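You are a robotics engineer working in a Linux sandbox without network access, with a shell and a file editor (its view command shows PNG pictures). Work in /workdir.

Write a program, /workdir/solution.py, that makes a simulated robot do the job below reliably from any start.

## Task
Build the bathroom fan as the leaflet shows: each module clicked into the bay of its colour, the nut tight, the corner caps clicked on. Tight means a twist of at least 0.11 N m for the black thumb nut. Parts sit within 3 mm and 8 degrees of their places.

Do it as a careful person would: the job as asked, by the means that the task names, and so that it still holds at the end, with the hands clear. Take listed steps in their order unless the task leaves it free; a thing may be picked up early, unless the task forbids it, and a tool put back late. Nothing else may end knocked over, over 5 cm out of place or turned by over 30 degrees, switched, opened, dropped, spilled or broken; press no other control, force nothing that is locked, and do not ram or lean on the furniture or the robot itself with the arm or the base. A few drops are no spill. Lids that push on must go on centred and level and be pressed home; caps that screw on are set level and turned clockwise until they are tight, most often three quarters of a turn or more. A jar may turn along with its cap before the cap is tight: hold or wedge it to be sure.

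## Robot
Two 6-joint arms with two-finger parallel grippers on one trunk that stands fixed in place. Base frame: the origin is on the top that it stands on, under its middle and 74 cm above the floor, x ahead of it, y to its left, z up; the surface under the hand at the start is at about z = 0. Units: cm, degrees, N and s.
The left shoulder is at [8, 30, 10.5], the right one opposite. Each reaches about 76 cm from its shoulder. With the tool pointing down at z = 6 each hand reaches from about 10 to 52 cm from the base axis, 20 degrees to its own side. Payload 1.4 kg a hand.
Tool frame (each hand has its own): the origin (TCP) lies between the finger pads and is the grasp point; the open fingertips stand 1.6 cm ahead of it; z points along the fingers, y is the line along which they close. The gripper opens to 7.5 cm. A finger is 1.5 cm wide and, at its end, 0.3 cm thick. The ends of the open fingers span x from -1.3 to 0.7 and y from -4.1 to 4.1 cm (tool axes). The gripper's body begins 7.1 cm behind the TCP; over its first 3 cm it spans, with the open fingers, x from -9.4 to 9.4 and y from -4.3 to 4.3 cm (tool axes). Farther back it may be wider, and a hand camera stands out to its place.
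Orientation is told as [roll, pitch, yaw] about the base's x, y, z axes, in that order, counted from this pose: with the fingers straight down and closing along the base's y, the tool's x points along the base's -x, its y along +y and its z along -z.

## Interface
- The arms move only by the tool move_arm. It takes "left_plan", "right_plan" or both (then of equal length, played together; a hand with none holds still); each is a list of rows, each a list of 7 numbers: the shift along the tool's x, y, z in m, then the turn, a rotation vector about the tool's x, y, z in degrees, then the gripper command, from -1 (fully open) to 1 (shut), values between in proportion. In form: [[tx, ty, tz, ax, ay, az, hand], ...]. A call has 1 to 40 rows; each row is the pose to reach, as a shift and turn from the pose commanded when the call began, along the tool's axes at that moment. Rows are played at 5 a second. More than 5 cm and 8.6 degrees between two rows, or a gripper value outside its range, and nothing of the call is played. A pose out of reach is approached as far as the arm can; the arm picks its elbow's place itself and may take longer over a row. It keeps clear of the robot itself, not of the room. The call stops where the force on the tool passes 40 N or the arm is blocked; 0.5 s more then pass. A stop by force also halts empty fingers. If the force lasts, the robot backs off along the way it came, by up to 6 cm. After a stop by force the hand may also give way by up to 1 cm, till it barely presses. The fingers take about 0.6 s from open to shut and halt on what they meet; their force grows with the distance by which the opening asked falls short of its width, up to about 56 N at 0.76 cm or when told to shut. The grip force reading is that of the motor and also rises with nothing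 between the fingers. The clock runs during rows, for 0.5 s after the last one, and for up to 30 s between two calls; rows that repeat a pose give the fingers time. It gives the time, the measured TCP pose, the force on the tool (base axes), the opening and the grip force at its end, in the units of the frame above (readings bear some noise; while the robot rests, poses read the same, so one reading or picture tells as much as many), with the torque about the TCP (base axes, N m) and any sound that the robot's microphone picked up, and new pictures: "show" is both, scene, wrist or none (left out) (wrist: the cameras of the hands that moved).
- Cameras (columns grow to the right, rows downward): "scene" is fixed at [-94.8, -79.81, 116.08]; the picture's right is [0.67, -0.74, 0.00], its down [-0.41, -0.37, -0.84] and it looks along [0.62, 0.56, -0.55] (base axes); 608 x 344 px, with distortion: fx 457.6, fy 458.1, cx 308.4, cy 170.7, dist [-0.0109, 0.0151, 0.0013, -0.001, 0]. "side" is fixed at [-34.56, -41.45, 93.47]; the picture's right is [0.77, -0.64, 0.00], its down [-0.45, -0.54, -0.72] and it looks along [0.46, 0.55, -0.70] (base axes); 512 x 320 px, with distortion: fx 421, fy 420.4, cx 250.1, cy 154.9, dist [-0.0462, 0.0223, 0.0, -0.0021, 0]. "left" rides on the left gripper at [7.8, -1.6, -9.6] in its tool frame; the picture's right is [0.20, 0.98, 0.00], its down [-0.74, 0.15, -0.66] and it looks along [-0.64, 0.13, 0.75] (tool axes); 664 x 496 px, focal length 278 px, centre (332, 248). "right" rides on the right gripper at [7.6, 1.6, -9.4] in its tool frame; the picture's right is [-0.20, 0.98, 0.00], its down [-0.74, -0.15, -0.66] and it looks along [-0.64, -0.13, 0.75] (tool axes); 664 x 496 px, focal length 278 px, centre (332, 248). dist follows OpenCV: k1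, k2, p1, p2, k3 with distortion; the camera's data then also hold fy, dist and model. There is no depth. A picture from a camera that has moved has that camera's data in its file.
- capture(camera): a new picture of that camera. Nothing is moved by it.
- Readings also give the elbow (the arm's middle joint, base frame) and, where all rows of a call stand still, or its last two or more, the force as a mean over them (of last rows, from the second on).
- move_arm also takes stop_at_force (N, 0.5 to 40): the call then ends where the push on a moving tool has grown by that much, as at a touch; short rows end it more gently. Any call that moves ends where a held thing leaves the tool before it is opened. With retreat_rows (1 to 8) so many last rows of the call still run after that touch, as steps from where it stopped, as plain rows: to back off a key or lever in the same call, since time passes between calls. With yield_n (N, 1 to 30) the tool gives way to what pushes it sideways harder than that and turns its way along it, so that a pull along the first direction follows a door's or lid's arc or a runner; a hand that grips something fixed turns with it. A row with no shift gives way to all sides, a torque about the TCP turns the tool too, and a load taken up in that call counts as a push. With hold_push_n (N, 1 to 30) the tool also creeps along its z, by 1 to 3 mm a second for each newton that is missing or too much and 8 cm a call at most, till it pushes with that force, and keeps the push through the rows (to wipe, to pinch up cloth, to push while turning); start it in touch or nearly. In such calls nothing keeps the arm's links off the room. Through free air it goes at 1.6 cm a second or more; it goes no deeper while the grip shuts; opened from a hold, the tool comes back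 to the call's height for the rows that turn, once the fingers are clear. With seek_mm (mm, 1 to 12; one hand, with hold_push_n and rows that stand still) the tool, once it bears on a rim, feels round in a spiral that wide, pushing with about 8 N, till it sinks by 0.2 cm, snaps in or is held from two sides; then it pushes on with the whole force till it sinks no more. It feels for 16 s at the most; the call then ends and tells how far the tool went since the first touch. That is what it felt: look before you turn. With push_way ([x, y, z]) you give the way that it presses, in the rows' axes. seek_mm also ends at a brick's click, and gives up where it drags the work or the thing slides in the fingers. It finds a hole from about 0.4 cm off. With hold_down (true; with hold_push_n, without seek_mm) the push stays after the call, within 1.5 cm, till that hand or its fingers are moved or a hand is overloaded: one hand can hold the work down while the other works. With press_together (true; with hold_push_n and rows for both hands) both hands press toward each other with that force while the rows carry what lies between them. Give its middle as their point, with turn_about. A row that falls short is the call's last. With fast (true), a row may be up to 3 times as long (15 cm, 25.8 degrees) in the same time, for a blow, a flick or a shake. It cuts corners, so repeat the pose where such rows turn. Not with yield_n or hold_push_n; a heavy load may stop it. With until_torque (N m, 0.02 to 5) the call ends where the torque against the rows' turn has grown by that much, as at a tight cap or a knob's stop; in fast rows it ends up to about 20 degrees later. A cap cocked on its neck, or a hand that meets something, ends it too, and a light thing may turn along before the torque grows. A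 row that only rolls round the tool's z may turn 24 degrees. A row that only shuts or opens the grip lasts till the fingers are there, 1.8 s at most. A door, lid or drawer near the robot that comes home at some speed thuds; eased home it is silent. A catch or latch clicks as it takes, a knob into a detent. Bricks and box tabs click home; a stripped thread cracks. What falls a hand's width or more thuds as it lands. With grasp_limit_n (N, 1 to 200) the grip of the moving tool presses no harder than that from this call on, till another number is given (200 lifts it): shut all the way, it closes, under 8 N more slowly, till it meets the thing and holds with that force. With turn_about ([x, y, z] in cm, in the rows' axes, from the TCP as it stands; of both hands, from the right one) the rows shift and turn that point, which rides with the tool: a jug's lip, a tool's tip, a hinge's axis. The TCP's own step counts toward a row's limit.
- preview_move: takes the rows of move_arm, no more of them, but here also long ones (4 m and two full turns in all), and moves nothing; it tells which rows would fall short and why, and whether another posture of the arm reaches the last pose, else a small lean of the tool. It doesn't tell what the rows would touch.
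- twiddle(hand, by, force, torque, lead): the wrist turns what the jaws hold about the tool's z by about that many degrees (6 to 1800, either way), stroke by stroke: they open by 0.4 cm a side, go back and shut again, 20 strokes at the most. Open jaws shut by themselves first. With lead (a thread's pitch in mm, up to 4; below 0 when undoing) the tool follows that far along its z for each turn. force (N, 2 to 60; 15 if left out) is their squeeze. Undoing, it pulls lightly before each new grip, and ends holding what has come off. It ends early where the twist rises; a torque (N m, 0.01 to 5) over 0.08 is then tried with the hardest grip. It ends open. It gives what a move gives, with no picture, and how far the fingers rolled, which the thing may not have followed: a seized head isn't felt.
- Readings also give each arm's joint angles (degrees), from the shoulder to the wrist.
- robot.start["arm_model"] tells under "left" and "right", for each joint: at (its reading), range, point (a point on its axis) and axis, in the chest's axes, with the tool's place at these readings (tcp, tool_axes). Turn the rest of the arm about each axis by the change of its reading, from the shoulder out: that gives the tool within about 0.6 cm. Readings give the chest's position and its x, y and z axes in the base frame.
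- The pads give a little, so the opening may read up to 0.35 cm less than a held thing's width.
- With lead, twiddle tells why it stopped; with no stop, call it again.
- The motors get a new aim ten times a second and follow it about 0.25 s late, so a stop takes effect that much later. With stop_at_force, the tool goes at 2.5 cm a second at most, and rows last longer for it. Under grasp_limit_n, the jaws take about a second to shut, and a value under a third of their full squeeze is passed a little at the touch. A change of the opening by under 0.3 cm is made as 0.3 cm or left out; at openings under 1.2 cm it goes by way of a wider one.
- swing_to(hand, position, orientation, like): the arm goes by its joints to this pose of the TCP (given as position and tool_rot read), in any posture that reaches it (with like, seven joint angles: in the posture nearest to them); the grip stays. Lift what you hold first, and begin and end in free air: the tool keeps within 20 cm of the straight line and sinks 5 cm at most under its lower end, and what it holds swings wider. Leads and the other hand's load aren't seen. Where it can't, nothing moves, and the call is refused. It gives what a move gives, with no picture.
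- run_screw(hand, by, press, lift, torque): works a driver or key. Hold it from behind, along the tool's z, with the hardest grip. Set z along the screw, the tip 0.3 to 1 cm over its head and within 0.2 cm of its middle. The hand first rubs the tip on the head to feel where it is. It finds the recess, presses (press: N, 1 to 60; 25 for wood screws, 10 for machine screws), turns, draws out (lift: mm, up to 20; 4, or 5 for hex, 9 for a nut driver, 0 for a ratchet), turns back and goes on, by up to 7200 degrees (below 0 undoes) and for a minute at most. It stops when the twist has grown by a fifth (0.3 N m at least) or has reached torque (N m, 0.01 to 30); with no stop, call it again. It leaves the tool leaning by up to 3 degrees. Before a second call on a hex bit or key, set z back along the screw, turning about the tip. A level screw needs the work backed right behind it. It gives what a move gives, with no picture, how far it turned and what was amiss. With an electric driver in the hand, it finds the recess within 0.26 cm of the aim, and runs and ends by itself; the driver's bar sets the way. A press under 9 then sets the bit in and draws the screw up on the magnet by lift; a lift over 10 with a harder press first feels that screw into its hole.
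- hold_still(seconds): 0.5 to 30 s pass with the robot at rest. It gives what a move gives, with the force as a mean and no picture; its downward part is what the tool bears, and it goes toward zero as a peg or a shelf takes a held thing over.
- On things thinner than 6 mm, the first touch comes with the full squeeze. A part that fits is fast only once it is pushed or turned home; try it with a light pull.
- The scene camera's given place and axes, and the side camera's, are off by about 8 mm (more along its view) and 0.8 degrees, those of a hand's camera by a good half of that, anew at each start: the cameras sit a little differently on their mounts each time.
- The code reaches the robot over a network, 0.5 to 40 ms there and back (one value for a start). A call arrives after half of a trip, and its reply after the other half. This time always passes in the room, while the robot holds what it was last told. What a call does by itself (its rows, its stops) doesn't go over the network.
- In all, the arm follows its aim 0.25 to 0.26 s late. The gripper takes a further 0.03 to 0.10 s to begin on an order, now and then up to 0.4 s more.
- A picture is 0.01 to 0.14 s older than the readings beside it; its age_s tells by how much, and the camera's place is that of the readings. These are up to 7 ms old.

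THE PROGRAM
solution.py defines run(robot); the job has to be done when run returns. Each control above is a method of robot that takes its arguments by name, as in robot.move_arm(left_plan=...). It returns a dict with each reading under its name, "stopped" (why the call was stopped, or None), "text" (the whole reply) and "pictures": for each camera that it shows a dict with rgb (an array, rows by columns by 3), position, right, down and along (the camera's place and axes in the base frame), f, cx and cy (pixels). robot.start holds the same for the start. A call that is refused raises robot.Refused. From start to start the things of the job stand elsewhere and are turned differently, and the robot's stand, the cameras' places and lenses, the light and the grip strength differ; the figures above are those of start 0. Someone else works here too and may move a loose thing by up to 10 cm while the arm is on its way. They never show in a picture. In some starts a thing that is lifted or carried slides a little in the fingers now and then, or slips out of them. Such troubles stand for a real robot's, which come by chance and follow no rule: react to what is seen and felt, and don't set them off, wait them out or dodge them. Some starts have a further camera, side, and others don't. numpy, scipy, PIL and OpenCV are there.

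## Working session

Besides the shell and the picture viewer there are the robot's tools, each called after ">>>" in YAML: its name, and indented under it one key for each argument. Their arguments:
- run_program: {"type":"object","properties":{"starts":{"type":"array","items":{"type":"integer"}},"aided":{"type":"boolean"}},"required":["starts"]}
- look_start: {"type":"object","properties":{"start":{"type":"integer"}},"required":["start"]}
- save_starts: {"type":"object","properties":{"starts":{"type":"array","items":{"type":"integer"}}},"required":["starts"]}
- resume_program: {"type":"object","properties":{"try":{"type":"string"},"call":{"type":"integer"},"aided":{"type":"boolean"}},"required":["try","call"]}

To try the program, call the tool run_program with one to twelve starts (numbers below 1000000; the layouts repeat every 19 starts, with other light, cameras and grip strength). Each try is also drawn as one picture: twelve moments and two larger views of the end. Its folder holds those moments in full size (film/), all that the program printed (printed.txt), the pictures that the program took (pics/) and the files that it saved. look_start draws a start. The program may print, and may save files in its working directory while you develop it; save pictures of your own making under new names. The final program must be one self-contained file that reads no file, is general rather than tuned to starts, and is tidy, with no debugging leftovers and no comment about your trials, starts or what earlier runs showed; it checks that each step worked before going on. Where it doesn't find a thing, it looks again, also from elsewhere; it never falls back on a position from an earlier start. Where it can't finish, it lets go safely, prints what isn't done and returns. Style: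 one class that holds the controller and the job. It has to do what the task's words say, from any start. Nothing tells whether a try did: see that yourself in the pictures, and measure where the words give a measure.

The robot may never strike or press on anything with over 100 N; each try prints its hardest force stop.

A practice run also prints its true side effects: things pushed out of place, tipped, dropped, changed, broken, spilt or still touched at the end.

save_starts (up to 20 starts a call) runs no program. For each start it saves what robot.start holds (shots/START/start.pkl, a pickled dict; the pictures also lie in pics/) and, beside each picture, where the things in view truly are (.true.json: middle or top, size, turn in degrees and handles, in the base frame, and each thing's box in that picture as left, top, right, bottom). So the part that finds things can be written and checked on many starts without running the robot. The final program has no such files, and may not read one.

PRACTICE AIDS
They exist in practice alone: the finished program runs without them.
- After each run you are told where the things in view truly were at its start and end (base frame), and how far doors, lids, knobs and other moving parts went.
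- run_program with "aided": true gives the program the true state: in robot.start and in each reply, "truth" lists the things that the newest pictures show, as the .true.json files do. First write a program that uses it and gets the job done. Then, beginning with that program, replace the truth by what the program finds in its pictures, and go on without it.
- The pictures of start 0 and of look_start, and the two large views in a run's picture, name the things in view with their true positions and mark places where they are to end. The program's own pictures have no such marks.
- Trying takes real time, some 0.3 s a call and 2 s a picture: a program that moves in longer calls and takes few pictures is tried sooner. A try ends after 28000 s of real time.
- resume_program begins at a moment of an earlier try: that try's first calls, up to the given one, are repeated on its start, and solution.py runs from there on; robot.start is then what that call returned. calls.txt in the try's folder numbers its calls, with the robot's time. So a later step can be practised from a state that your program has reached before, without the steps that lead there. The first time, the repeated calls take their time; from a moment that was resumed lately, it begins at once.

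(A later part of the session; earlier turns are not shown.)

```bash
cd /workdir; cat src/c_see.py
```

```text
    # ------------------------------------------------------------------ fitting shapes to pictures

    def view_of(self, arm, reply):
        """A hand camera's picture with the readings that go with it."""
        picture = reply["pictures"][arm.name]
        rgb = np.asarray(picture["rgb"], np.float32)
        return self.placed(Record(arm=arm, posture=arm.posture, width=arm.width, load=arm.load, f=picture["f"],
                                  centre=np.array([picture["cx"], picture["cy"]]) - 0.5, rgb=rgb, image=self.vivid(rgb)))

    @staticmethod
    def vivid(rgb):
        """The picture with its shadows lifted and its colours made stronger, so that faint edges show."""
        lifted = 255 * (rgb / 255) ** 0.7
        return 2 * lifted - lifted.mean(2, keepdims=True)

    def placed(self, view):
        view.tool = self.tool(view.arm, view.posture)
        view.camera = view.tool @ self.true_mount(view.arm)
        return view

    def fixed_view(self, picture):
        """A picture of a fixed camera, freed of its distortion."""
        centre = np.array([picture["cx"], picture["cy"]]) - 0.5
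        lens = np.array([[picture["f"], 0, centre[0]], [0, picture.get("fy", picture["f"]), centre[1]], [0, 0, 1]])
        rgb = cv2.undistort(np.asarray(picture["rgb"], np.float32), lens, np.array(picture.get("dist", [0.0] * 5)))
        return Record(arm=None, camera=self.stated_camera(picture), f=picture["f"], centre=centre, rgb=rgb)

    @staticmethod
    def pixels(view, points):
        inside = (points - view.camera[:3, 3]) @ view.camera[:3, :3]
        return view.f * inside[..., :2] / np.maximum(inside[..., 2:], 0.01) + view.centre

    @staticmethod
    def sample(image, pixels):
        flat = pixels.reshape(-1, 2).astype(np.float32)
        rows = np.resize(flat, (-(-len(flat) // 1000), 1000, 2))
        values = cv2.remap(image, rows, None, cv2.INTER_LINEAR, borderMode=cv2.BORDER_REPLICATE)
        return values.reshape((-1,) + image.shape[2:])[:len(flat)].reshape(pixels.shape[:-1] + image.shape[2:])

    @staticmethod
    def in_frame(view, pixels, margin=3):
        return ((pixels > margin) & (pixels < np.array(view.rgb.shape[1::-1]) - 1 - margin)).all(-1)

    @staticmethod
    def drum_edges(eye, radius, top, rims, sign=0):
        """The edges of an upright cylinder; its far rim, near rim and foot, if given, have radii of their own."""
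        facing, across = np.arctan2(eye[1], eye[0]), np.arccos(min(radius / np.hypot(*eye[:2]), 0.9))
        edges = [arc([0, 0, top], rims[0], 24, sign, facing + np.pi, np.pi - across),
                 arc([0, 0, top], rims[1], 12, 0, facing, across)]
        edges += [arc([0, 0, 0], foot, 14, sign, facing, 0.9 * across) for foot in rims[2:]]
        for side in (1, -1) if across > 0.7 else ():
            x, y = radius * np.cos(facing + side * across), radius * np.sin(facing + side * across)
            edges.append(line([x, y, top - 1.3], [x, y, top], 4, side * sign))
        return edges

    @staticmethod
    def box_edges(eye, centre, half, top, sign=0, chamfer=0.0):
        """The outline of a box."""
        edges = []
        upper, lower = list(sides(centre, half, top)), list(sides(centre, half - chamfer, 0))
        facing = [(eye - start) @ outward > 0 for start, _, outward in upper]
        for k in range(4):
            start, end, _ = lower[k] if facing[k] else upper[k]
            edges.append(line(start, end, int(4 * np.linalg.norm(end - start)) + 2, sign))
            if facing[k] != facing[k - 1]:
                edges.append(line(lower[k][0], upper[k][0], 4, sign if facing[k - 1] else -sign, 0.25))
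        return edges

    @staticmethod
    def past_drum(eye, points, radius, top):
        """Which points beside an upright cylinder the eye sees past it."""
        way = points + (eye - points) * np.linspace(0, 1, 12)[:, None, None] * (top - points[:, 2:]) / (eye[2] - points[:, 2:])
        return (np.hypot(way[..., 0], way[..., 1]) > radius).all(0)

    def motor_edges(self, eye):
        facing, across = np.arctan2(eye[1], eye[0]), np.arccos(min(2.06 / np.hypot(*eye[:2]), 0.9))
        edges = self.drum_edges(eye, 2.08, 3.55, (1.99, 2.02, 2.06))
        edges += [arc([0, 0, z], 2.07, 16, 0, facing, 0.85 * across) for z in COPPER_BAND]
        for side in (1, -1):
            lug = np.vstack(self.box_edges(eye, np.array([side * LUG.middle, 0]), LUG.half, LUG.top, 1))
            edges.append(lug[self.past_drum(eye, lug[:, :3], 2.0, 3.6)])
        return edges

    def housing_edges(self, eye):
        edges = [line(start, end, 26, -1, 0.2) for start, end, _ in sides(0, 8, PLATE)]
        fitted = [part.kind for part in self.parts if part.fitted]
        for name, centre in BAYS.items():
            half = np.array(KINDS[name].half)
            for (start, end, outward), (outer_start, outer_end, _) in zip(sides(centre, half + 0.035, BAY_WALL),
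                                                                          sides(centre, half + 0.224, BAY_WALL)):
                towards = (eye - start) @ outward
                if towards < -0.5:
                    edges.append(line(outer_start, outer_end, 5, -1))
                if name not in fitted and towards > 0.5:
                    edges.append(line(start, end, 8, 1, 0.2))
                elif name not in fitted:
                    edges.append(line(start - [0, 0, 0.47], end - [0, 0, 0.47], 4, 1, 0.35))
        facing = np.arctan2(eye[1], eye[0])
        edges.append(arc([0, 0, PLATE], 4.6, 30, 1, facing, 1.4))
        if "motor" not in fitted:
            deep = np.vstack([arc([0, 0, 1.13], 4.6, 24, 1, facing + np.pi, 1.2)]
                             + [arc([0, 0, CUP_RIM], radius, 16, sign, middle, 1.25)
                                for radius, sign in ((2.44, -1), (2.11, 1)) for middle in (np.pi / 2, -np.pi / 2)])
            at_rim = eye + (deep[:, :3] - eye) * (eye[2] - PLATE) / (eye[2] - deep[:, 2:3])
            edges.append(deep[np.hypot(at_rim[:, 0], at_rim[:, 1]) < 4.45])
        return edges

    @staticmethod
    def grille_edges(eye):
        edges = [line(start, end, 20, -1, 0.1) for start, end, outward in sides(0, 8, GRILLE_FACE)
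                 if (eye - start) @ outward < 0]
        edges += [line(start, end, 10, 0, 0.1) for start, end, outward in sides(0, 8, GRILLE_FACE)
                  if (eye - start) @ outward >= 0]
        for half, sign in ((5.15, 1), (4.65, -1), (4.2, 1), (3.75, -1), (3.3, 1), (2.85, -1)):
            for start, end, outward in sides(0, half, GRILLE_FACE):
                if sign * (eye - start) @ outward > 0:
                    middle = (start + end) / 2
                    edges += [line(start, middle, 5, sign, 0.2), line(middle, end, 5, sign, 0.2)]
        return edges

    def edges(self, kind, eye):
        """Samples on the edges that a thing shows to an eye placed so in the thing's own frame."""
        if kind == "housing":
            return np.vstack(self.housing_edges(eye))
        if kind == "grille":
            return np.vstack(self.grille_edges(eye))
        if kind == "motor":
            return np.vstack(self.motor_edges(eye))
        if kind == "impeller":
            near = np.arctan2(eye[1], eye[0])
            return np.vstack(self.drum_edges(eye, 1.62, 2.4, (1.6, 1.6))
                             + [arc([0, 0, 2.4], 0.465, 7, 1, near, 1.4), arc([0, 0, 2.4], 0.37, 7, 1, near + np.pi, 1.4)])
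        if kind == "nut":
            return np.vstack(self.drum_edges(eye, 1.1, 1.4, (1.07, 1.065, 1.01), 1))
        if kind == "cap":
            return np.vstack(self.drum_edges(eye, 0.775, 1.4, (0.758, 0.773, 0.73)))
        return np.vstack(self.box_edges(eye, 0, np.array(KINDS[kind].half) - 0.025, KINDS[kind].top, int(kind == "black"), 0.03))

    def turned_to_lugs(self, view, pose):
        """The motor's pose, turned so that its lugs lie where the view is darkest."""
        yaws = np.arange(0, 360, 2.0)
        face = np.stack(grid([2.2, 2.4], [-0.1, 0.1], [0.3, 0.7, 1.1]), 1)
        points = carried(turn("z", yaws), face).reshape(-1, 3)
        seen = self.past_drum(np.linalg.solve(pose, view.camera[:, 3])[:3], points, 2.1, 3.6)
        points = carried(pose, points)
        seen &= self.unhidden(view.camera[:3, 3], points, [hull_planes(carried(view.tool, corners))
                                                           for corners in self.hand_solids(view.width)])
        shade = np.log(self.sample(view.rgb, self.pixels(view, points)).max(1) + 8)
        darkness = np.where(seen, np.median(shade[seen]) - shade - 0.3, 0).reshape(2, len(yaws) // 2, -1).sum((0, 2))
        return pose @ turn("z", yaws[np.argmax(darkness)])

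    @staticmethod
    def hand_solids(width):
        """The hand as convex bodies in the tool's frame."""
        (tip, knee, shoulder), back = FINGER_FRONT, FINGER_BACK
        pieces = [[tip, knee, back[0], back[1], back[0] + [0, 0.2, 0], back[1] + [0, 0.5, 0]],
                  [knee, shoulder, back[1], back[3], back[1] + [0, 0.5, 0], back[3] + [0, 2.2, 0],
                   [0.7, 2.5, -7.0], [-5.5, 2.5, -7.0]]]
        solids = [np.stack(grid([-7.8, 0.9], [-4.9, 4.9], [-11.0, -6.1]), 1)]
        for piece, side in itertools.product(pieces, (1, -1)):
            corners = np.vstack([piece, np.multiply(piece, [1, 0, 1])])
            solids.append((corners + [0, width / 2, 0]) * [1, side, 1])
        return solids

    def screens(self, view, subject):
        """The planes of the convex bodies that may hide a thing in a view."""
        solids = [carried(view.tool, corners) for corners in self.hand_solids(view.width)]
        for thing in self.parts + [self.housing]:
            held = view.load is not None and view.load.part is thing
            pose = view.tool @ view.load.pose if held else thing.pose
            if pose is None or thing is subject or (view.load is not None and view.load.part is subject):
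                continue
            if thing is self.housing and subject.fitted:
                continue
            if thing.fitted or held or thing is self.housing or thing.kind in ("motor", "grille"):
                solids += [carried(pose, block_corners(block)) for block in BLOCKS[thing.kind]]
        return [hull_planes(corners) for corners in solids]

    @staticmethod
    def unhidden(eye, points, screens, margin=0.06):
        """Which points the eye sees past all the bodies."""
        seen, rays = np.ones(len(points), bool), points - eye
        for planes in screens:
            rate = rays @ planes[:, :3].T
            when = (margin - planes[:, :3] @ eye - planes[:, 3]) / np.where(np.abs(rate) < 1e-9, 1e-9, rate)
            enters = np.where(rate < 0, when, -np.inf).max(1)
            leaves = np.where(rate >= 0, when, np.inf).min(1)
            seen &= ~((enters < leaves) & (enters < 1) & (leaves > 0))
        return seen

    def visible_edges(self, view, kind, pose, screens):
        """The edge samples that the view shows, and their share of all."""
        edges = self.edges(kind, np.linalg.solve(pose, view.camera[:, 3])[:3])
        points = carried(pose, edges[:, :3])
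        seen = self.in_frame(view, self.pixels(view, points)) & self.unhidden(view.camera[:3, 3], points, screens)
        return edges[seen], seen.mean()

    def projected(self, view, edges, pose):
        """The samples' places in the picture and their normals there."""
        pixels = self.pixels(view, carried(pose, edges[:, :3]))
        along = self.pixels(view, carried(pose, edges[:, :3] + 0.01 * edges[:, 3:6])) - pixels
        along /= np.linalg.norm(along, axis=-1, keepdims=True) + 1e-12
        return pixels, along[..., ::-1] * [-1, 1]

    @staticmethod
    def pixel_slopes(view, edges, pose, normals):
        """How far each sample moves along its normal for a twist of the pose."""
        points = carried(pose, edges[:, :3])
        inside = (points - view.camera[:3, 3]) @ view.camera[:3, :3]
        slope = np.c_[normals, -(normals * inside[:, :2]).sum(1) / inside[:, 2]] * view.f / inside[:, 2:]
        slope = slope @ view.camera[:3, :3].T
        return np.c_[slope, np.radians(np.cross(points - pose[:3, 3], slope))]

    @staticmethod
    def edge_maps(image, slack):
        """The strength of edges within so many pixels: rising in 16 directions, then either way in 8."""
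        smooth = cv2.GaussianBlur(image, (0, 0), 0.9)
        dx, dy = (cv2.Sobel(smooth, -1, k, 1 - k, ksize=1) for k in (1, 0))
        slopes = [dx * float(np.cos(angle)) + dy * float(np.sin(angle)) for angle in np.arange(8) * np.pi / 8]
        sizes = np.sqrt([cv2.transform(slope * slope, np.ones((1, 3))) for slope in slopes])
        strength = np.maximum(sizes - np.roll(sizes, 4, 0), 0)
        strength /= strength + 20
        rising = np.array([cv2.transform(slope, np.ones((1, 3))) >= 0 for slope in slopes])
        disc = cv2.getStructuringElement(cv2.MORPH_ELLIPSE, (2 * slack + 1,) * 2)
        return np.array([cv2.blur(cv2.dilate(layer, disc), (slack | 1, slack | 1))
                         for layer in (*(strength * rising), *(strength * ~rising), *strength)])

    def best_match(self, view, edges, poses, slack):
        """The one of many poses at which the edges lie best on the picture's."""
        pixels, normals = self.projected(view, edges, poses)
        pixels = np.clip(pixels.round().astype(int), 0, np.array(view.rgb.shape[1::-1]) - 1)
        low, high = np.maximum(pixels.min((0, 1)) - 4, 0), pixels.max((0, 1)) + 5
        maps = self.edge_maps(view.image[low[1]:high[1], low[0]:high[0]], slack)
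        way = np.round(np.arctan2(normals[..., 1], normals[..., 0]) * 8 / np.pi).astype(int) + 8 * (edges[:, 6] < 0)
        layer = np.where(edges[:, 6] == 0, 16 + way % 8, way % 16)
        return poses[np.argmax(maps[layer, pixels[..., 1] - low[1], pixels[..., 0] - low[0]].mean(1))]

    def search(self, view, edges, pose, doubt):
        """Looks for the edges, from coarse to fine, in all directions in which the pose is in doubt."""
        edges = edges[::1 + len(edges) // 120]
        slopes, root = self.pixel_slopes(view, edges, pose, self.projected(view, edges, pose)[1]), np.linalg.cholesky(doubt)
        _, sizes, axes = np.linalg.svd(slopes @ root / len(edges) ** 0.5, full_matrices=False)
        reach = 2.8 * sizes
        while reach.max() > 1.6:
            step = next(step for step in 1.2 ** np.arange(1, 40) if np.prod(2 * (reach / step).round() + 1) < 6000)
            counts = (reach / step).round()
            offsets = np.stack(grid(*[np.arange(-count, count + 1) for count in counts]), 1) * step / (sizes + 1e-9)
            twists = offsets[np.linalg.norm(offsets, axis=1) < 4.2] @ axes @ root.T
            poses = shift(*(pose[:3, 3] + twists[:, :3]).T)
            poses[:, :3, :3] = Rotation.from_rotvec(twists[:, 3:], degrees=True).as_matrix() @ pose[:3, :3]
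            pose, reach = self.best_match(view, edges, poses, int(0.75 * step)), np.minimum(reach, 1.1 * step)
        return pose

    def edge_offsets(self, view, pixels, normals, signs, reach):
        """How far along its normal each sample finds an edge, and that edge's contrast."""
        steps = np.arange(-reach - 1.25, reach + 1.3, 0.5)
        spots = pixels[:, None] + normals[:, None] * steps[:, None]
        along = (normals[:, ::-1] * [1, -1])[:, None]
        profile = sum(self.sample(view.image, spots + k * along) for k in (-1, -0.33, 0.33, 1)) / 4
        change, steps = profile[:, 3:] - profile[:, :-3], (steps[3:] + steps[:-3]) / 2
        contrast = np.linalg.norm(change, axis=2) * (change.sum(2) * signs[:, None] >= 0)
        before, here, after = contrast[:, :-2], contrast[:, 1:-1], contrast[:, 2:]
        peaks = here * (here >= before) * (here > after)
        pick = np.arange(len(pixels)), np.argmax(peaks * np.exp(-0.5 * (steps[1:-1] / reach) ** 2), 1)
        bend = np.minimum(before[pick] - 2 * here[pick] + after[pick], -1e-6)
        return steps[1:-1][pick[1]] + 0.25 * np.clip((before[pick] - after[pick]) / bend, -2, 2), peaks[pick]

    def refine(self, view, edges, pose, expected, doubt, reaches):
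        """Fits a pose to the picture's edges; "doubt" is the covariance of its twist from the expected one."""
        prior = np.linalg.inv(doubt)
        for reach in reaches:
            pixels, normals = self.projected(view, edges, pose)
            offsets, contrast = self.edge_offsets(view, pixels, normals, edges[:, 6], reach)
            jacobian, step = self.pixel_slopes(view, edges, pose, normals), np.zeros(6)
            for scale in (reach, reach / 2, reach / 3):
                weight = np.clip((contrast - 5) / 25, 0, 1) / (1 + ((offsets - jacobian @ step) / scale) ** 2) ** 2
                information = 4 * (jacobian.T * weight) @ jacobian
                step = np.linalg.solve(information + prior,
                                       4 * jacobian.T @ (weight * offsets) + prior @ twist_between(pose, expected))
            pose = twisted(pose, step)
        agree = (np.abs(offsets - jacobian @ step) < 0.8) & (contrast > 9)
        return Record(pose=pose, information=information, quality=agree.mean(), count=agree.sum(), edges=edges,
                      spread=np.linalg.inv(information + prior), view=view)

    def match(self, view, thing, expected, doubt):
        """The best fit of a thing's shape near its expected pose; None if too little of it is in view."""
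        screens, pose = self.screens(view, thing), expected
        for reaches in (None, (3, 2), (1.5, 1.5)):
            edges, share = self.visible_edges(view, thing.kind, pose, screens)
            if len(edges) < 14:
                return None
            if reaches is None:
                pose = self.search(view, edges, pose, doubt)
            else:
                fit = self.refine(view, edges, pose, expected, doubt, reaches)
                pose, fit.share = fit.pose, share
        return fit

    # ------------------------------------------------------------------ calibration

    def sensitivity(self, view, point):
        """How a point seen in a view moves with the unknowns of its arm, and its doubt from the joints' play."""
        joints = self.jacobian(view.arm, view.posture, point)
        slide, axes = np.eye(6, 3), view.tool[:3, :3]
        full = np.zeros((6, len(self.estimate)))
        full[:, view.arm.unknowns] = np.hstack([
            slide, hinge_twists(np.eye(3)[:2], view.arm.base[:3, 3], point), joints,
            joints[:, 1:4] * self.levers(view.posture), slide @ axes, hinge_twists(axes.T, view.camera[:3, 3], point)])
        return full, (joints * JOINT_PLAY ** 2) @ joints.T + np.diag([0.02] * 3 + [0.05] * 3) ** 2

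    def doubt_about(self, view, thing, pose):
        """The covariance of the twist by which a view shows a standing thing off its true pose."""
        slope, play = self.sensitivity(view, pose[:3, 3])
        if thing is self.housing:
            slope[[0, 1, 5], [0, 1, 2]] = -1
        return slope @ self.covariance @ slope.T + play

    def calibrate(self, fit=None, thing=None):
        """Adds a sighting, and fits the housing's place and the arms' errors to all sightings."""
        if fit is not None:
            distance = np.linalg.norm(fit.pose[:3, 3] - fit.view.camera[:3, 3])
            ray = np.r_[fit.pose[:3, 3] - fit.view.camera[:3, 3], 0, 0, 0] / distance
            noise = np.linalg.inv(fit.information + np.diag([1e-2] * 3 + [1e-3] * 3))
            noise += np.outer(ray, ray) * (0.002 if thing.kind in ("housing", "grille") else 0.015) ** 2 * distance ** 2
            self.sightings.append(Record(view=Record(arm=fit.view.arm, posture=fit.view.posture), thing=thing,
                                         relative=np.linalg.solve(fit.view.camera, fit.pose), noise=noise))
        prior = np.diag(np.r_[[1e-3] * 3, ARM_DOUBT ** -2, ARM_DOUBT ** -2])
        for _ in range(3 if len(self.sightings) < 8 else 1):
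            information, pull = prior.copy(), -prior @ np.r_[0, 0, 0, self.estimate[3:]]
            for arm in self.arms:
                mount = slice(arm.unknowns.stop - 6, arm.unknowns.stop)
                for found, weight in arm.fingers:
                    information[mount, mount] += weight / len(arm.fingers) ** 0.5
                    pull[mount] += weight @ (found - self.estimate[mount]) / len(arm.fingers) ** 0.5
            for sighting in self.sightings:
                pose = self.placed(sighting.view).camera @ sighting.relative
                slope, play = self.sensitivity(sighting.view, pose[:3, 3])
                if sighting.thing is self.housing:
                    slope[[0, 1, 5], [0, 1, 2]] = -1
                    error, rows = twist_between(pose, self.housing.pose), list(range(6))
                else:
                    error = twist_between(pose, shift(z=-pose[2, 3]) @ upright(pose))
                    rows = [2, 3, 4] if sighting.thing.kind == "grille" else [2]
                weight = np.linalg.inv((sighting.noise + play)[np.ix_(rows, rows)])
                if sighting is not self.sightings[-1]:
                    weight /= 1 + error[rows] @ weight @ error[rows] / (4 * len(rows))
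                information += slope[rows].T @ weight @ slope[rows]
                pull += slope[rows].T @ weight @ error[rows]
            self.covariance = np.linalg.inv(information)
            self.estimate = self.estimate + self.covariance @ pull
            if self.housing.pose is not None:
                self.housing.pose = shift(*self.estimate[:2]) @ turn("z", self.estimate[2])
        for part in self.parts:
            if part.fitted:
                part.pose = self.housing.pose @ part.seat

    def measure_fingers(self, view):
        """Finds how the camera sits on the hand from the outline of the wide open fingers."""
        if len(view.arm.fingers) > 2:
            return None
        edges = []
        for side in (1, -1):
            front, back = ((points + [0, FULL_OPENING / 2, 0]) * [1, side, 1] for points in (FINGER_FRONT, FINGER_BACK))
            edges += [line(front[0], front[1], 14, -side, 0.1), line(front[1], front[2], 14, -side, 0.1),
                      line(back[0], front[0] - [0, 0.25 * side, 0], 4, -side, 0.25), line(back[1], back[0], 8, -side)]
        edges = np.vstack(edges)
        arm = view.arm
        in_tool = Record(**{**vars(view), "camera": arm.mount})
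        at_camera, doubt = shift(*arm.mount[:3, 3]), np.diag(ARM_DOUBT[14:] ** 2)
        edges[:, :3] -= arm.mount[:3, 3]
        fit = self.refine(in_tool, edges, self.search(in_tool, edges, at_camera, 2 * doubt), at_camera, doubt, (3, 2, 1.5))
        if fit.quality > 0.6:
            weight = np.linalg.inv(np.linalg.inv(fit.information + 1e-3 * np.eye(6)) + np.diag([.03] * 3 + [.3] * 3) ** 2)
            arm.fingers.append((-twist_between(at_camera, fit.pose), weight))
            self.calibrate()
            self.placed(view)
        return fit

    def sight_housing(self, view):
        """Looks for the housing in a view, learns from it, and gives the fit or None."""
        if any(sighting.thing is self.housing for sighting in self.sightings):
            guesses = [(self.housing.pose, 2 * self.doubt_about(view, self.housing, self.housing.pose))]
        else:
            guesses = [(pose, np.diag([0.8, 0.8, 1.5, 2.5, 2.5, 3.0]) ** 2) for score, pose in self.spot_bays(view) if score > 1.3]
        for pose, doubt in guesses:
            fit = self.match(view, self.housing, pose, doubt)
            if fit and fit.quality > 0.65 and fit.count > (60 if self.sightings else 130):
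                if not self.sightings:
                    self.housing.pose = shift(*fit.pose[:2, 3]) @ turn("z", heading(fit.pose))
                    self.estimate[:3] = *fit.pose[:2, 3], heading(fit.pose)
                self.calibrate(fit, self.housing)
                return fit
        return None
```

```bash
cd /workdir; cat src/d_chart.py src/e_find.py
```

```text
    # ------------------------------------------------------------------ charting the table

    def overhead(self, view, layers, height, step=1):
        """A picture, or layers made from it, as it falls on the map at that height; zero outside of it."""
        size = step * CELL
        to_world = np.array([[0, size, MAP_CORNER[0]], [size, 0, MAP_CORNER[1]], [0, 0, height], [0, 0, 1]])
        lens = np.array([[view.f, 0, view.centre[0]], [0, view.f, view.centre[1]], [0, 0, 1]])
        mapping = lens @ np.linalg.inv(view.camera)[:3] @ to_world
        rows, columns = np.indices([count // step for count in MAP_SHAPE], np.float32)
        x, y, depth = np.float32(mapping[:, 0, None, None] * columns + mapping[:, 1, None, None] * rows
                                 + mapping[:, 2, None, None])
        x[depth < 1] = -1e4
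        return cv2.remap(layers, x / np.maximum(depth, 1), y / np.maximum(depth, 1), cv2.INTER_LINEAR)

    def on_chart(self, layer, points):
        return self.sample(np.float32(layer), (points[..., :2] - MAP_CORNER)[..., ::-1])

    def past_hand(self, view):
        """Which pixels of a view don't show the hand or its load."""
        clear = np.ones(view.rgb.shape[:2], np.uint8)
        solids = self.hand_solids(view.width) if view.arm else []
        if view.arm and view.load:
            solids += [carried(view.load.pose, block_corners(block)) for block in BLOCKS[view.load.part.kind]]
        for corners in solids:
            outline = np.clip(self.pixels(view, carried(view.tool, corners)), -1e4, 1e4).astype(np.int32)
            cv2.fillConvexPoly(clear, cv2.convexHull(outline), 0)
        return cv2.erode(clear, disc(5)) > 0

    def find_table(self, view):
        """Notes in a view which pixels show bare table: smooth patches of the tint that known table has."""
        view.tints = cv2.transform(np.log(cv2.GaussianBlur(view.rgb, (0, 0), 1.0) + 6), TINTS)
        view.clear = self.past_hand(view)
        slopes = np.dstack([cv2.Sobel(view.tints, -1, k, 1 - k, scale=1 / 8) * np.float32([1, 2, 3]) for k in (0, 1)])
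        rows, columns = np.indices(view.clear.shape)
        rays = np.dstack([columns - view.centre[0], rows - view.centre[1], 0 * rows + view.f]) @ view.camera[:3, :3].T
        rays /= np.linalg.norm(rays, axis=2, keepdims=True)
        ground = view.camera[:3, 3] - rays * view.camera[2, 3] / np.minimum(rays[..., 2:], -0.35)
        smooth = view.clear & (np.linalg.norm(slopes, axis=2) < 0.045) & (rays[..., 2] < -0.35)
        known = self.on_chart(self.table, ground) > 0.9 if view.arm else np.linalg.norm(ground - [16, 0, 0], axis=2) < 24
        known &= smooth & (np.abs(view.tints[..., 1] - 0.19) < 0.11)
        tint = np.median(view.tints[known], 0) if known.sum() > 500 else None
        if view.arm:
            if known.sum() > 15000 or view.arm.table_tint is None:
                view.arm.table_tint = tint
            tint = view.arm.table_tint
        view.table, view.table_tint = np.zeros(smooth.shape, np.float32), tint
        if tint is not None:
            bright, green, warm = np.moveaxis(view.tints - tint, 2, 0)
            alike = (smooth & (bright > -1.3) & (green + 0.25 * np.maximum(bright, 0) > -0.06) & (green < 0.2)
                     & (view.tints[..., 1] > 0.04) & (np.abs(warm) < 0.04 + np.maximum(green, 0)))
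            _, patches = cv2.connectedComponents(cv2.morphologyEx(np.uint8(alike), cv2.MORPH_OPEN, disc(2)), connectivity=4)
            sizes, overlaps, greens = (np.bincount(patches.ravel(), layer.ravel()) for layer in (alike, known, view.tints[..., 1]))
            good = (overlaps > np.clip(0.25 * sizes, 60, 2500)) | (sizes > view.f) & (greens > max(tint[1] - 0.025, 0.12) * sizes)
            view.table = np.float32(good[patches] & (patches > 0))

    def chart(self, view=None):
        """Adds a view, and works out how far it is from each place to what may stand above each level."""
        if view is not None:
            self.find_table(view)
            self.surveys.append(Record(**{**vars(view), "rgb": None, "image": None, "tints": None}))
        blocked = np.ones((len(LEVELS),) + CHART.shape[:2], np.uint8)
        for survey in self.surveys:
            blur = self.vagueness(self.placed(survey).arm) if survey.arm else 0.015 * survey.camera[2, 3] + 1
            for k, level in enumerate(LEVELS):
                if level < survey.camera[2, 3] - 4:
                    blocked[k:] &= 1 - cv2.erode(np.uint8(self.overhead(survey, survey.table, level, 4) > 0.7), disc(blur))
        self.table = blocked[0] == 0
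        blocked &= self.block_distance(self.obstacles(), np.dstack([CHART, 0 * self.table])) > 1.5
        for arm in self.arms:
            blocked[2:] &= np.linalg.norm(CHART - arm.base[:2, 3], axis=2) > 15
        self.margins = []
        for layer, least in zip(blocked, (0, 1.5, 3.5, 3.5)):
            layer = cv2.morphologyEx(layer, cv2.MORPH_OPEN, disc(least))
            outside, inside = (cv2.distanceTransform(mask, cv2.DIST_L2, 5) for mask in (1 - layer, layer))
            self.margins.append(np.where(layer, 0.5 - inside, outside - 0.5))

    def unexplored_distance(self, points):
        """How far points are from the unexplored parts, taken as sheer walls and as slopes like the leaflet's."""
        beside = [self.on_chart(margin, points) for margin in self.margins]
        height = points[..., 2]
        sheer = np.min([np.where((aside > 0) & (height > top), np.hypot(aside, height - top), np.maximum(aside, height - top))
                        for aside, top in zip(beside[1:], LEVELS[2:] + (np.inf,))], 0)
        return sheer, np.max([sheer, height - TALLEST, (height + 1.4 * beside[2]) / 1.72], 0)
    # ------------------------------------------------------------------ choosing views

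    def lookouts(self, arm, count=24000):
        """A wide choice of postures to take pictures from."""
        low, high = [-140, 14, 7, -12, -25, -110], [140, 54, 36, 35, 25, 110]
        bearing, out, up, tilt, lean, roll = np.random.default_rng(0).uniform(low, high, (count, 6)).T
        bends = np.tile(self.in_plane(arm, *(values[:count // 24] for values in (out, up, tilt))), (24, 1))
        postures = np.c_[bearing, bends, lean, roll]
        return postures[self.leeway(arm, postures) > 4]

    def in_free_view(self, arm, postures, points):
        """For each posture, which of the points the camera sees past the open hand, and from how far."""
        tool = self.tool(arm, postures)
        eye = (tool @ self.true_mount(arm))[:, None, :3, 3]
        rays = np.float32(points - eye) @ np.float32(tool[:, :3, :3])
        ahead, aside = (np.degrees(np.arctan2(sign * rays[..., k], rays[..., 2])) for k, sign in ((0, -1), (1, arm.side)))
        free = (ahead > 4) & (aside > -38) & (aside < 42) & ((ahead < 33) | (ahead < 50) & (np.abs(aside - 8) < 14))
        distance = np.linalg.norm(rays, axis=-1)
        return free & (eye[..., 2] - points[..., 2] > 0.55 * distance), distance

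    def vagueness(self, arm):
        """How far the hand may be from where it is believed to be."""
        return 2.0 / (1 + sum(sighting.view.arm is arm for sighting in self.sightings))

    def safest(self, arm, postures):
        """Those of the postures, not looked from before, that keep clear of all, or else nearest to the known."""
        for survey in self.surveys:
            if survey.arm is arm:
                postures = postures[np.abs(postures - survey.posture).max(1) > 12]
        if not len(postures):
            return postures
        room = self.clearance(arm, postures, FULL_OPENING)
        wary = np.where(room.all > 2 + self.vagueness(arm), room.wary, -np.inf)
        return postures[wary > min(1.5, max(np.sort(wary)[-12:][0], -12))]

    def view_from(self, arm, postures):
        """Takes a picture from the first of the postures that the arm can get to; None if there is none."""
        self.engage(arm)
        if arm.grip > -1:
            self.set_opening(arm, FULL_OPENING)
        for posture in postures[:8]:
            reply = self.travel(arm, posture, look=True)
            if reply is not None:
                return self.view_of(arm, reply)
        return None

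    def facing(self, arm, point, nearest, farthest):
        """Safe postures from which the camera sees a point from so far, past what stands on the table."""
        free, distance = self.in_free_view(arm, arm.lookouts, point[None])
        postures = arm.lookouts[(free & (distance > nearest) & (distance < farthest))[:, 0]][:900]
        eyes = (self.tool(arm, postures) @ self.true_mount(arm))[:, None, :3, 3]
        lines = point + (eyes - point) * np.linspace(0.25, 0.9, 10)[:, None]
        trunk = np.array([(*arm.base[:2, 3], 0, 0, 0, 4.6, 30.0)])
        return self.safest(arm, postures[self.block_distance(np.vstack([self.obstacles(), trunk]), lines).min(1) > 1.5])

    def arms_near(self, point):
        """The arms, the one that is handier for that point first."""
        return sorted(self.arms, key=lambda arm: max(np.linalg.norm(arm.base[:2, 3] - point[:2]), 42) - 6 * (arm is self.worker))

    def explore(self):
        """Takes the picture that shows most of what is still worth a look; None if nothing is."""
        from_table = cv2.distanceTransform(np.uint8(~self.table), cv2.DIST_L2, 3)
        worth = self.curiosity * np.where(self.table, 0.1, np.exp(-from_table / 8))
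        if self.housing.pose is not None:
            worth *= np.exp(-np.linalg.norm(CHART - self.housing.pose[:2, 3], axis=2) / 40)
        points = np.dstack([CHART, 0 * worth])
        worth = cv2.blur(worth * (self.block_distance(self.obstacles(), points) > 0), (3, 3))[1::3, 1::3]
        points, worth = points[1::3, 1::3][worth > 1e-3], worth[worth > 1e-3]
        options = []
        for arm in self.arms:
            postures = self.safest(arm, arm.lookouts[len(self.surveys) % 7::7])
            free, distance = self.in_free_view(arm, postures, points)
            gains = (free & (distance < 44)) @ worth * (1 if arm is self.worker else 0.25)
            gains /= 1 + np.abs(postures - arm.posture).max(1, initial=0) / 300
            options.append((gains.max(initial=0), arm, postures[np.argsort(-gains)]))
        for gain, arm, postures in sorted(options, key=lambda option: -option[0]):
            view = self.view_from(arm, postures) if gain > 0.03 else None
            if view:
                return view
        return None

    def take_in(self, view):
        """Charts what a view shows, and looks for the parts in it."""
        self.chart(view)
        free, distance = self.in_free_view(view.arm, view.posture[None], np.dstack([CHART, 0 * self.table]).reshape(-1, 3))
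        near = (distance < 48).reshape(self.table.shape)
        self.curiosity[near & free.reshape(near.shape)] *= 0.3
        self.curiosity[near & (self.overhead(view, view.table, 0, 4) > 0.7)] *= 0.2
        if self.sightings:
            self.notice(view)

    # ------------------------------------------------------------------ finding the housing

    def spot_bays(self, view, heights=(-3.0, 0.0, 3.0)):
        """The likeliest poses of the housing, judged by the colours of its bays."""
        found = []
        for height in heights:
            image = cv2.blur(self.overhead(view, view.rgb, PLATE + height, 2), (2, 2))
            colours = image / (cv2.dilate(image, np.ones((9, 9))) + 10)
            likeness = {name: np.maximum(1 - np.linalg.norm(colours - np.float32(colour), axis=2) / 0.5, 0)
                        * (0.3 if name == "black" else 1) * image.any(2) for name, colour in BAY_COLOURS.items()}
            for yaw in range(0, 360, 6):
                places = carried(turn("z", yaw), np.array([[*BAYS[name], 0] for name in likeness]))[:, :2]
                score = sum(np.roll(layer, -np.round(place / (2 * CELL)).astype(int), (0, 1))
                            for layer, place in zip(likeness.values(), places))
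                best = np.array(np.unravel_index(np.argmax(score), score.shape))
                found.append((score.max(), shift(*(MAP_CORNER + (best - 0.5) * 2 * CELL), height) @ turn("z", yaw)))
        return sorted(found, key=lambda entry: -entry[0])[:3]

    def find_housing(self, views):
        """Goes to look where these views suggest the housing, then all over, till a hand's camera has it."""
        hints = sorted((self.spot_bays(view, [0.0])[0] for view in views), key=lambda hint: -hint[0])
        places = [pose[:3, 3] + [0, 0, PLATE] for score, pose in hints[:2] if score > 0.9]
        for attempt in range(24):
            view = None
            if attempt < 2 * len(places):
                place = places[attempt // 2]
                arm = self.arms_near(place)[0]
                postures = self.facing(arm, place, 22, 36)
                view = self.view_from(arm, postures[np.argsort(np.abs(postures - arm.posture).max(1))])
            view = view or self.explore()
            if view is None:
                break
            self.measure_fingers(view)
            found = self.sight_housing(view)
            self.take_in(view)
            if found:
                return
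        raise self.Stuck("the housing wasn't found")

    def learn_arm(self, arm, count=6):
        """Views the housing, once for all, from the postures that tell the most about the arm's errors."""
        for _ in range(0 if arm.known else count):
            self.engage(arm)
            postures, worth = self.facing(arm, self.housing.pose[:3, 3] + [0, 0, PLATE + 1], 14, 34)[:200], []
            for posture in postures:
                view = self.placed(Record(arm=arm, posture=posture))
                noise = self.sensitivity(view, self.housing.pose[:3, 3])[1] + np.diag([0.03] * 3 + [0.15] * 3) ** 2
                doubt = self.doubt_about(view, self.housing, self.housing.pose)
                worth.append(np.linalg.slogdet(doubt + noise)[1] - np.linalg.slogdet(noise)[1]
                             - np.abs(posture - arm.posture).max() / 100)
            view = self.view_from(arm, postures[np.argsort(worth)[::-1]])
            if view is None:
                break
            self.measure_fingers(view)
            self.sight_housing(view)
            self.take_in(view)
        arm.known = True

    # ------------------------------------------------------------------ finding the parts

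    def spot_parts(self, view):
        return []

    def sight_part(self, view, part, slack, yaws=(0,)):
        """Looks for a loose part within about so far of its pose, turned by these yaws; gives the fit or None."""
        slope, play = self.sensitivity(view, part.pose[:3, 3])
        doubt = np.diag(slope @ self.covariance @ slope.T + play)
        doubt = np.diag(np.r_[slack ** 2, slack ** 2, doubt[2:5], min(12 * slack, 12) ** 2])
        standing = shift(z=-part.pose[2, 3]) @ upright(part.pose)
        fits = [fit for fit in (self.match(view, part, standing @ turn("z", yaw), doubt) for yaw in yaws) if fit]
        fit = max(fits, key=lambda fit: fit.quality, default=None)
        if fit and part.kind == "motor" and len(yaws) > 1:
            fit = self.match(view, part, self.turned_to_lugs(view, fit.pose), doubt * np.diag([0.1, 0.1, 1, 1, 1, 0.1]))
        return fit if fit and fit.quality > 0.6 else None

    def place_part(self, part, fit):
        relative = np.linalg.solve(fit.view.camera, fit.pose)
        self.calibrate(fit, part)
        part.pose = upright(self.placed(fit.view).camera @ relative)

    def missing(self, kind):
        return [part for part in self.parts if part.kind == kind and part.pose is None]

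    def notice(self, view):
        """Forgets the parts whose places are bare, and follows up what looks like a missing one."""
        for part in self.parts:
            if part.pose is not None and not part.fitted:
                pixels = self.pixels(view, carried(part.pose, arc([0, 0, 0.7], 1.5 * self.vagueness(view.arm), 8)[:, :3]))
                if self.in_frame(view, pixels).all() and self.sample(view.table, pixels).min() > 0.9:
                    self.lose(part, part.pose)
        for lead in self.spot_parts(view):
            twin = next((old for old in self.leads if old.kind == lead.kind
                         and np.linalg.norm(old.pose[:2, 3] - lead.pose[:2, 3]) < 2.5), None)
            if twin is None:
                self.leads.append(lead)
            else:
                twin.pose, twin.score, lead = lead.pose, max(twin.score, lead.score), twin
            if self.missing(lead.kind) and np.linalg.norm(lead.pose[:3, 3] - view.camera[:3, 3]) < 27 + 12 * (lead.kind == "grille"):
                shape = KINDS[lead.kind]
                fit = self.sight_part(view, lead, 0.9, np.arange(0, 360 / shape.folds, 90 if lead.kind == "motor" else 30))
                if fit and fit.quality > 0.7 and fit.share > 0.7:
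                    self.place_part(self.missing(lead.kind)[0], fit)
            self.leads = [lead for lead in self.leads if self.block_distance(self.obstacles(), lead.pose[None, :3, 3])[0] > 0.3]

    def lose(self, part, last_pose):
        """Gives a part up as missing, and has the search begin around where it was."""
        part.pose = None
        self.curiosity += 0.2 + 30 * np.exp(-(np.linalg.norm(CHART - last_pose[:2, 3], axis=2) / 12) ** 2)

    def locate(self, parts, patience):
        """Looks around, in at most so many pictures, till these parts are found; tells whether they are."""
        for _ in range(patience):
            kinds = {part.kind for part in parts if part.pose is None}
            if not kinds:
                break
            leads, view = [lead for lead in self.leads if lead.kind in kinds and lead.score > 0.2], None
            if leads:
                lead = max(leads, key=lambda lead: lead.score)
                lead.score *= 0.5
                point = lead.pose[:3, 3] + [0, 0, 1]
                for arm in self.arms_near(point):
                    postures = self.facing(arm, point, *((22, 34) if lead.kind == "grille" else (14, 24)))
                    view = view or self.view_from(arm, postures[np.argsort(np.abs(postures - arm.posture).max(1))])
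            else:
                view = self.explore()
                if view is None:
                    break
            if view is not None:
                self.take_in(view)
        return all(part.pose is not None for part in parts)
```

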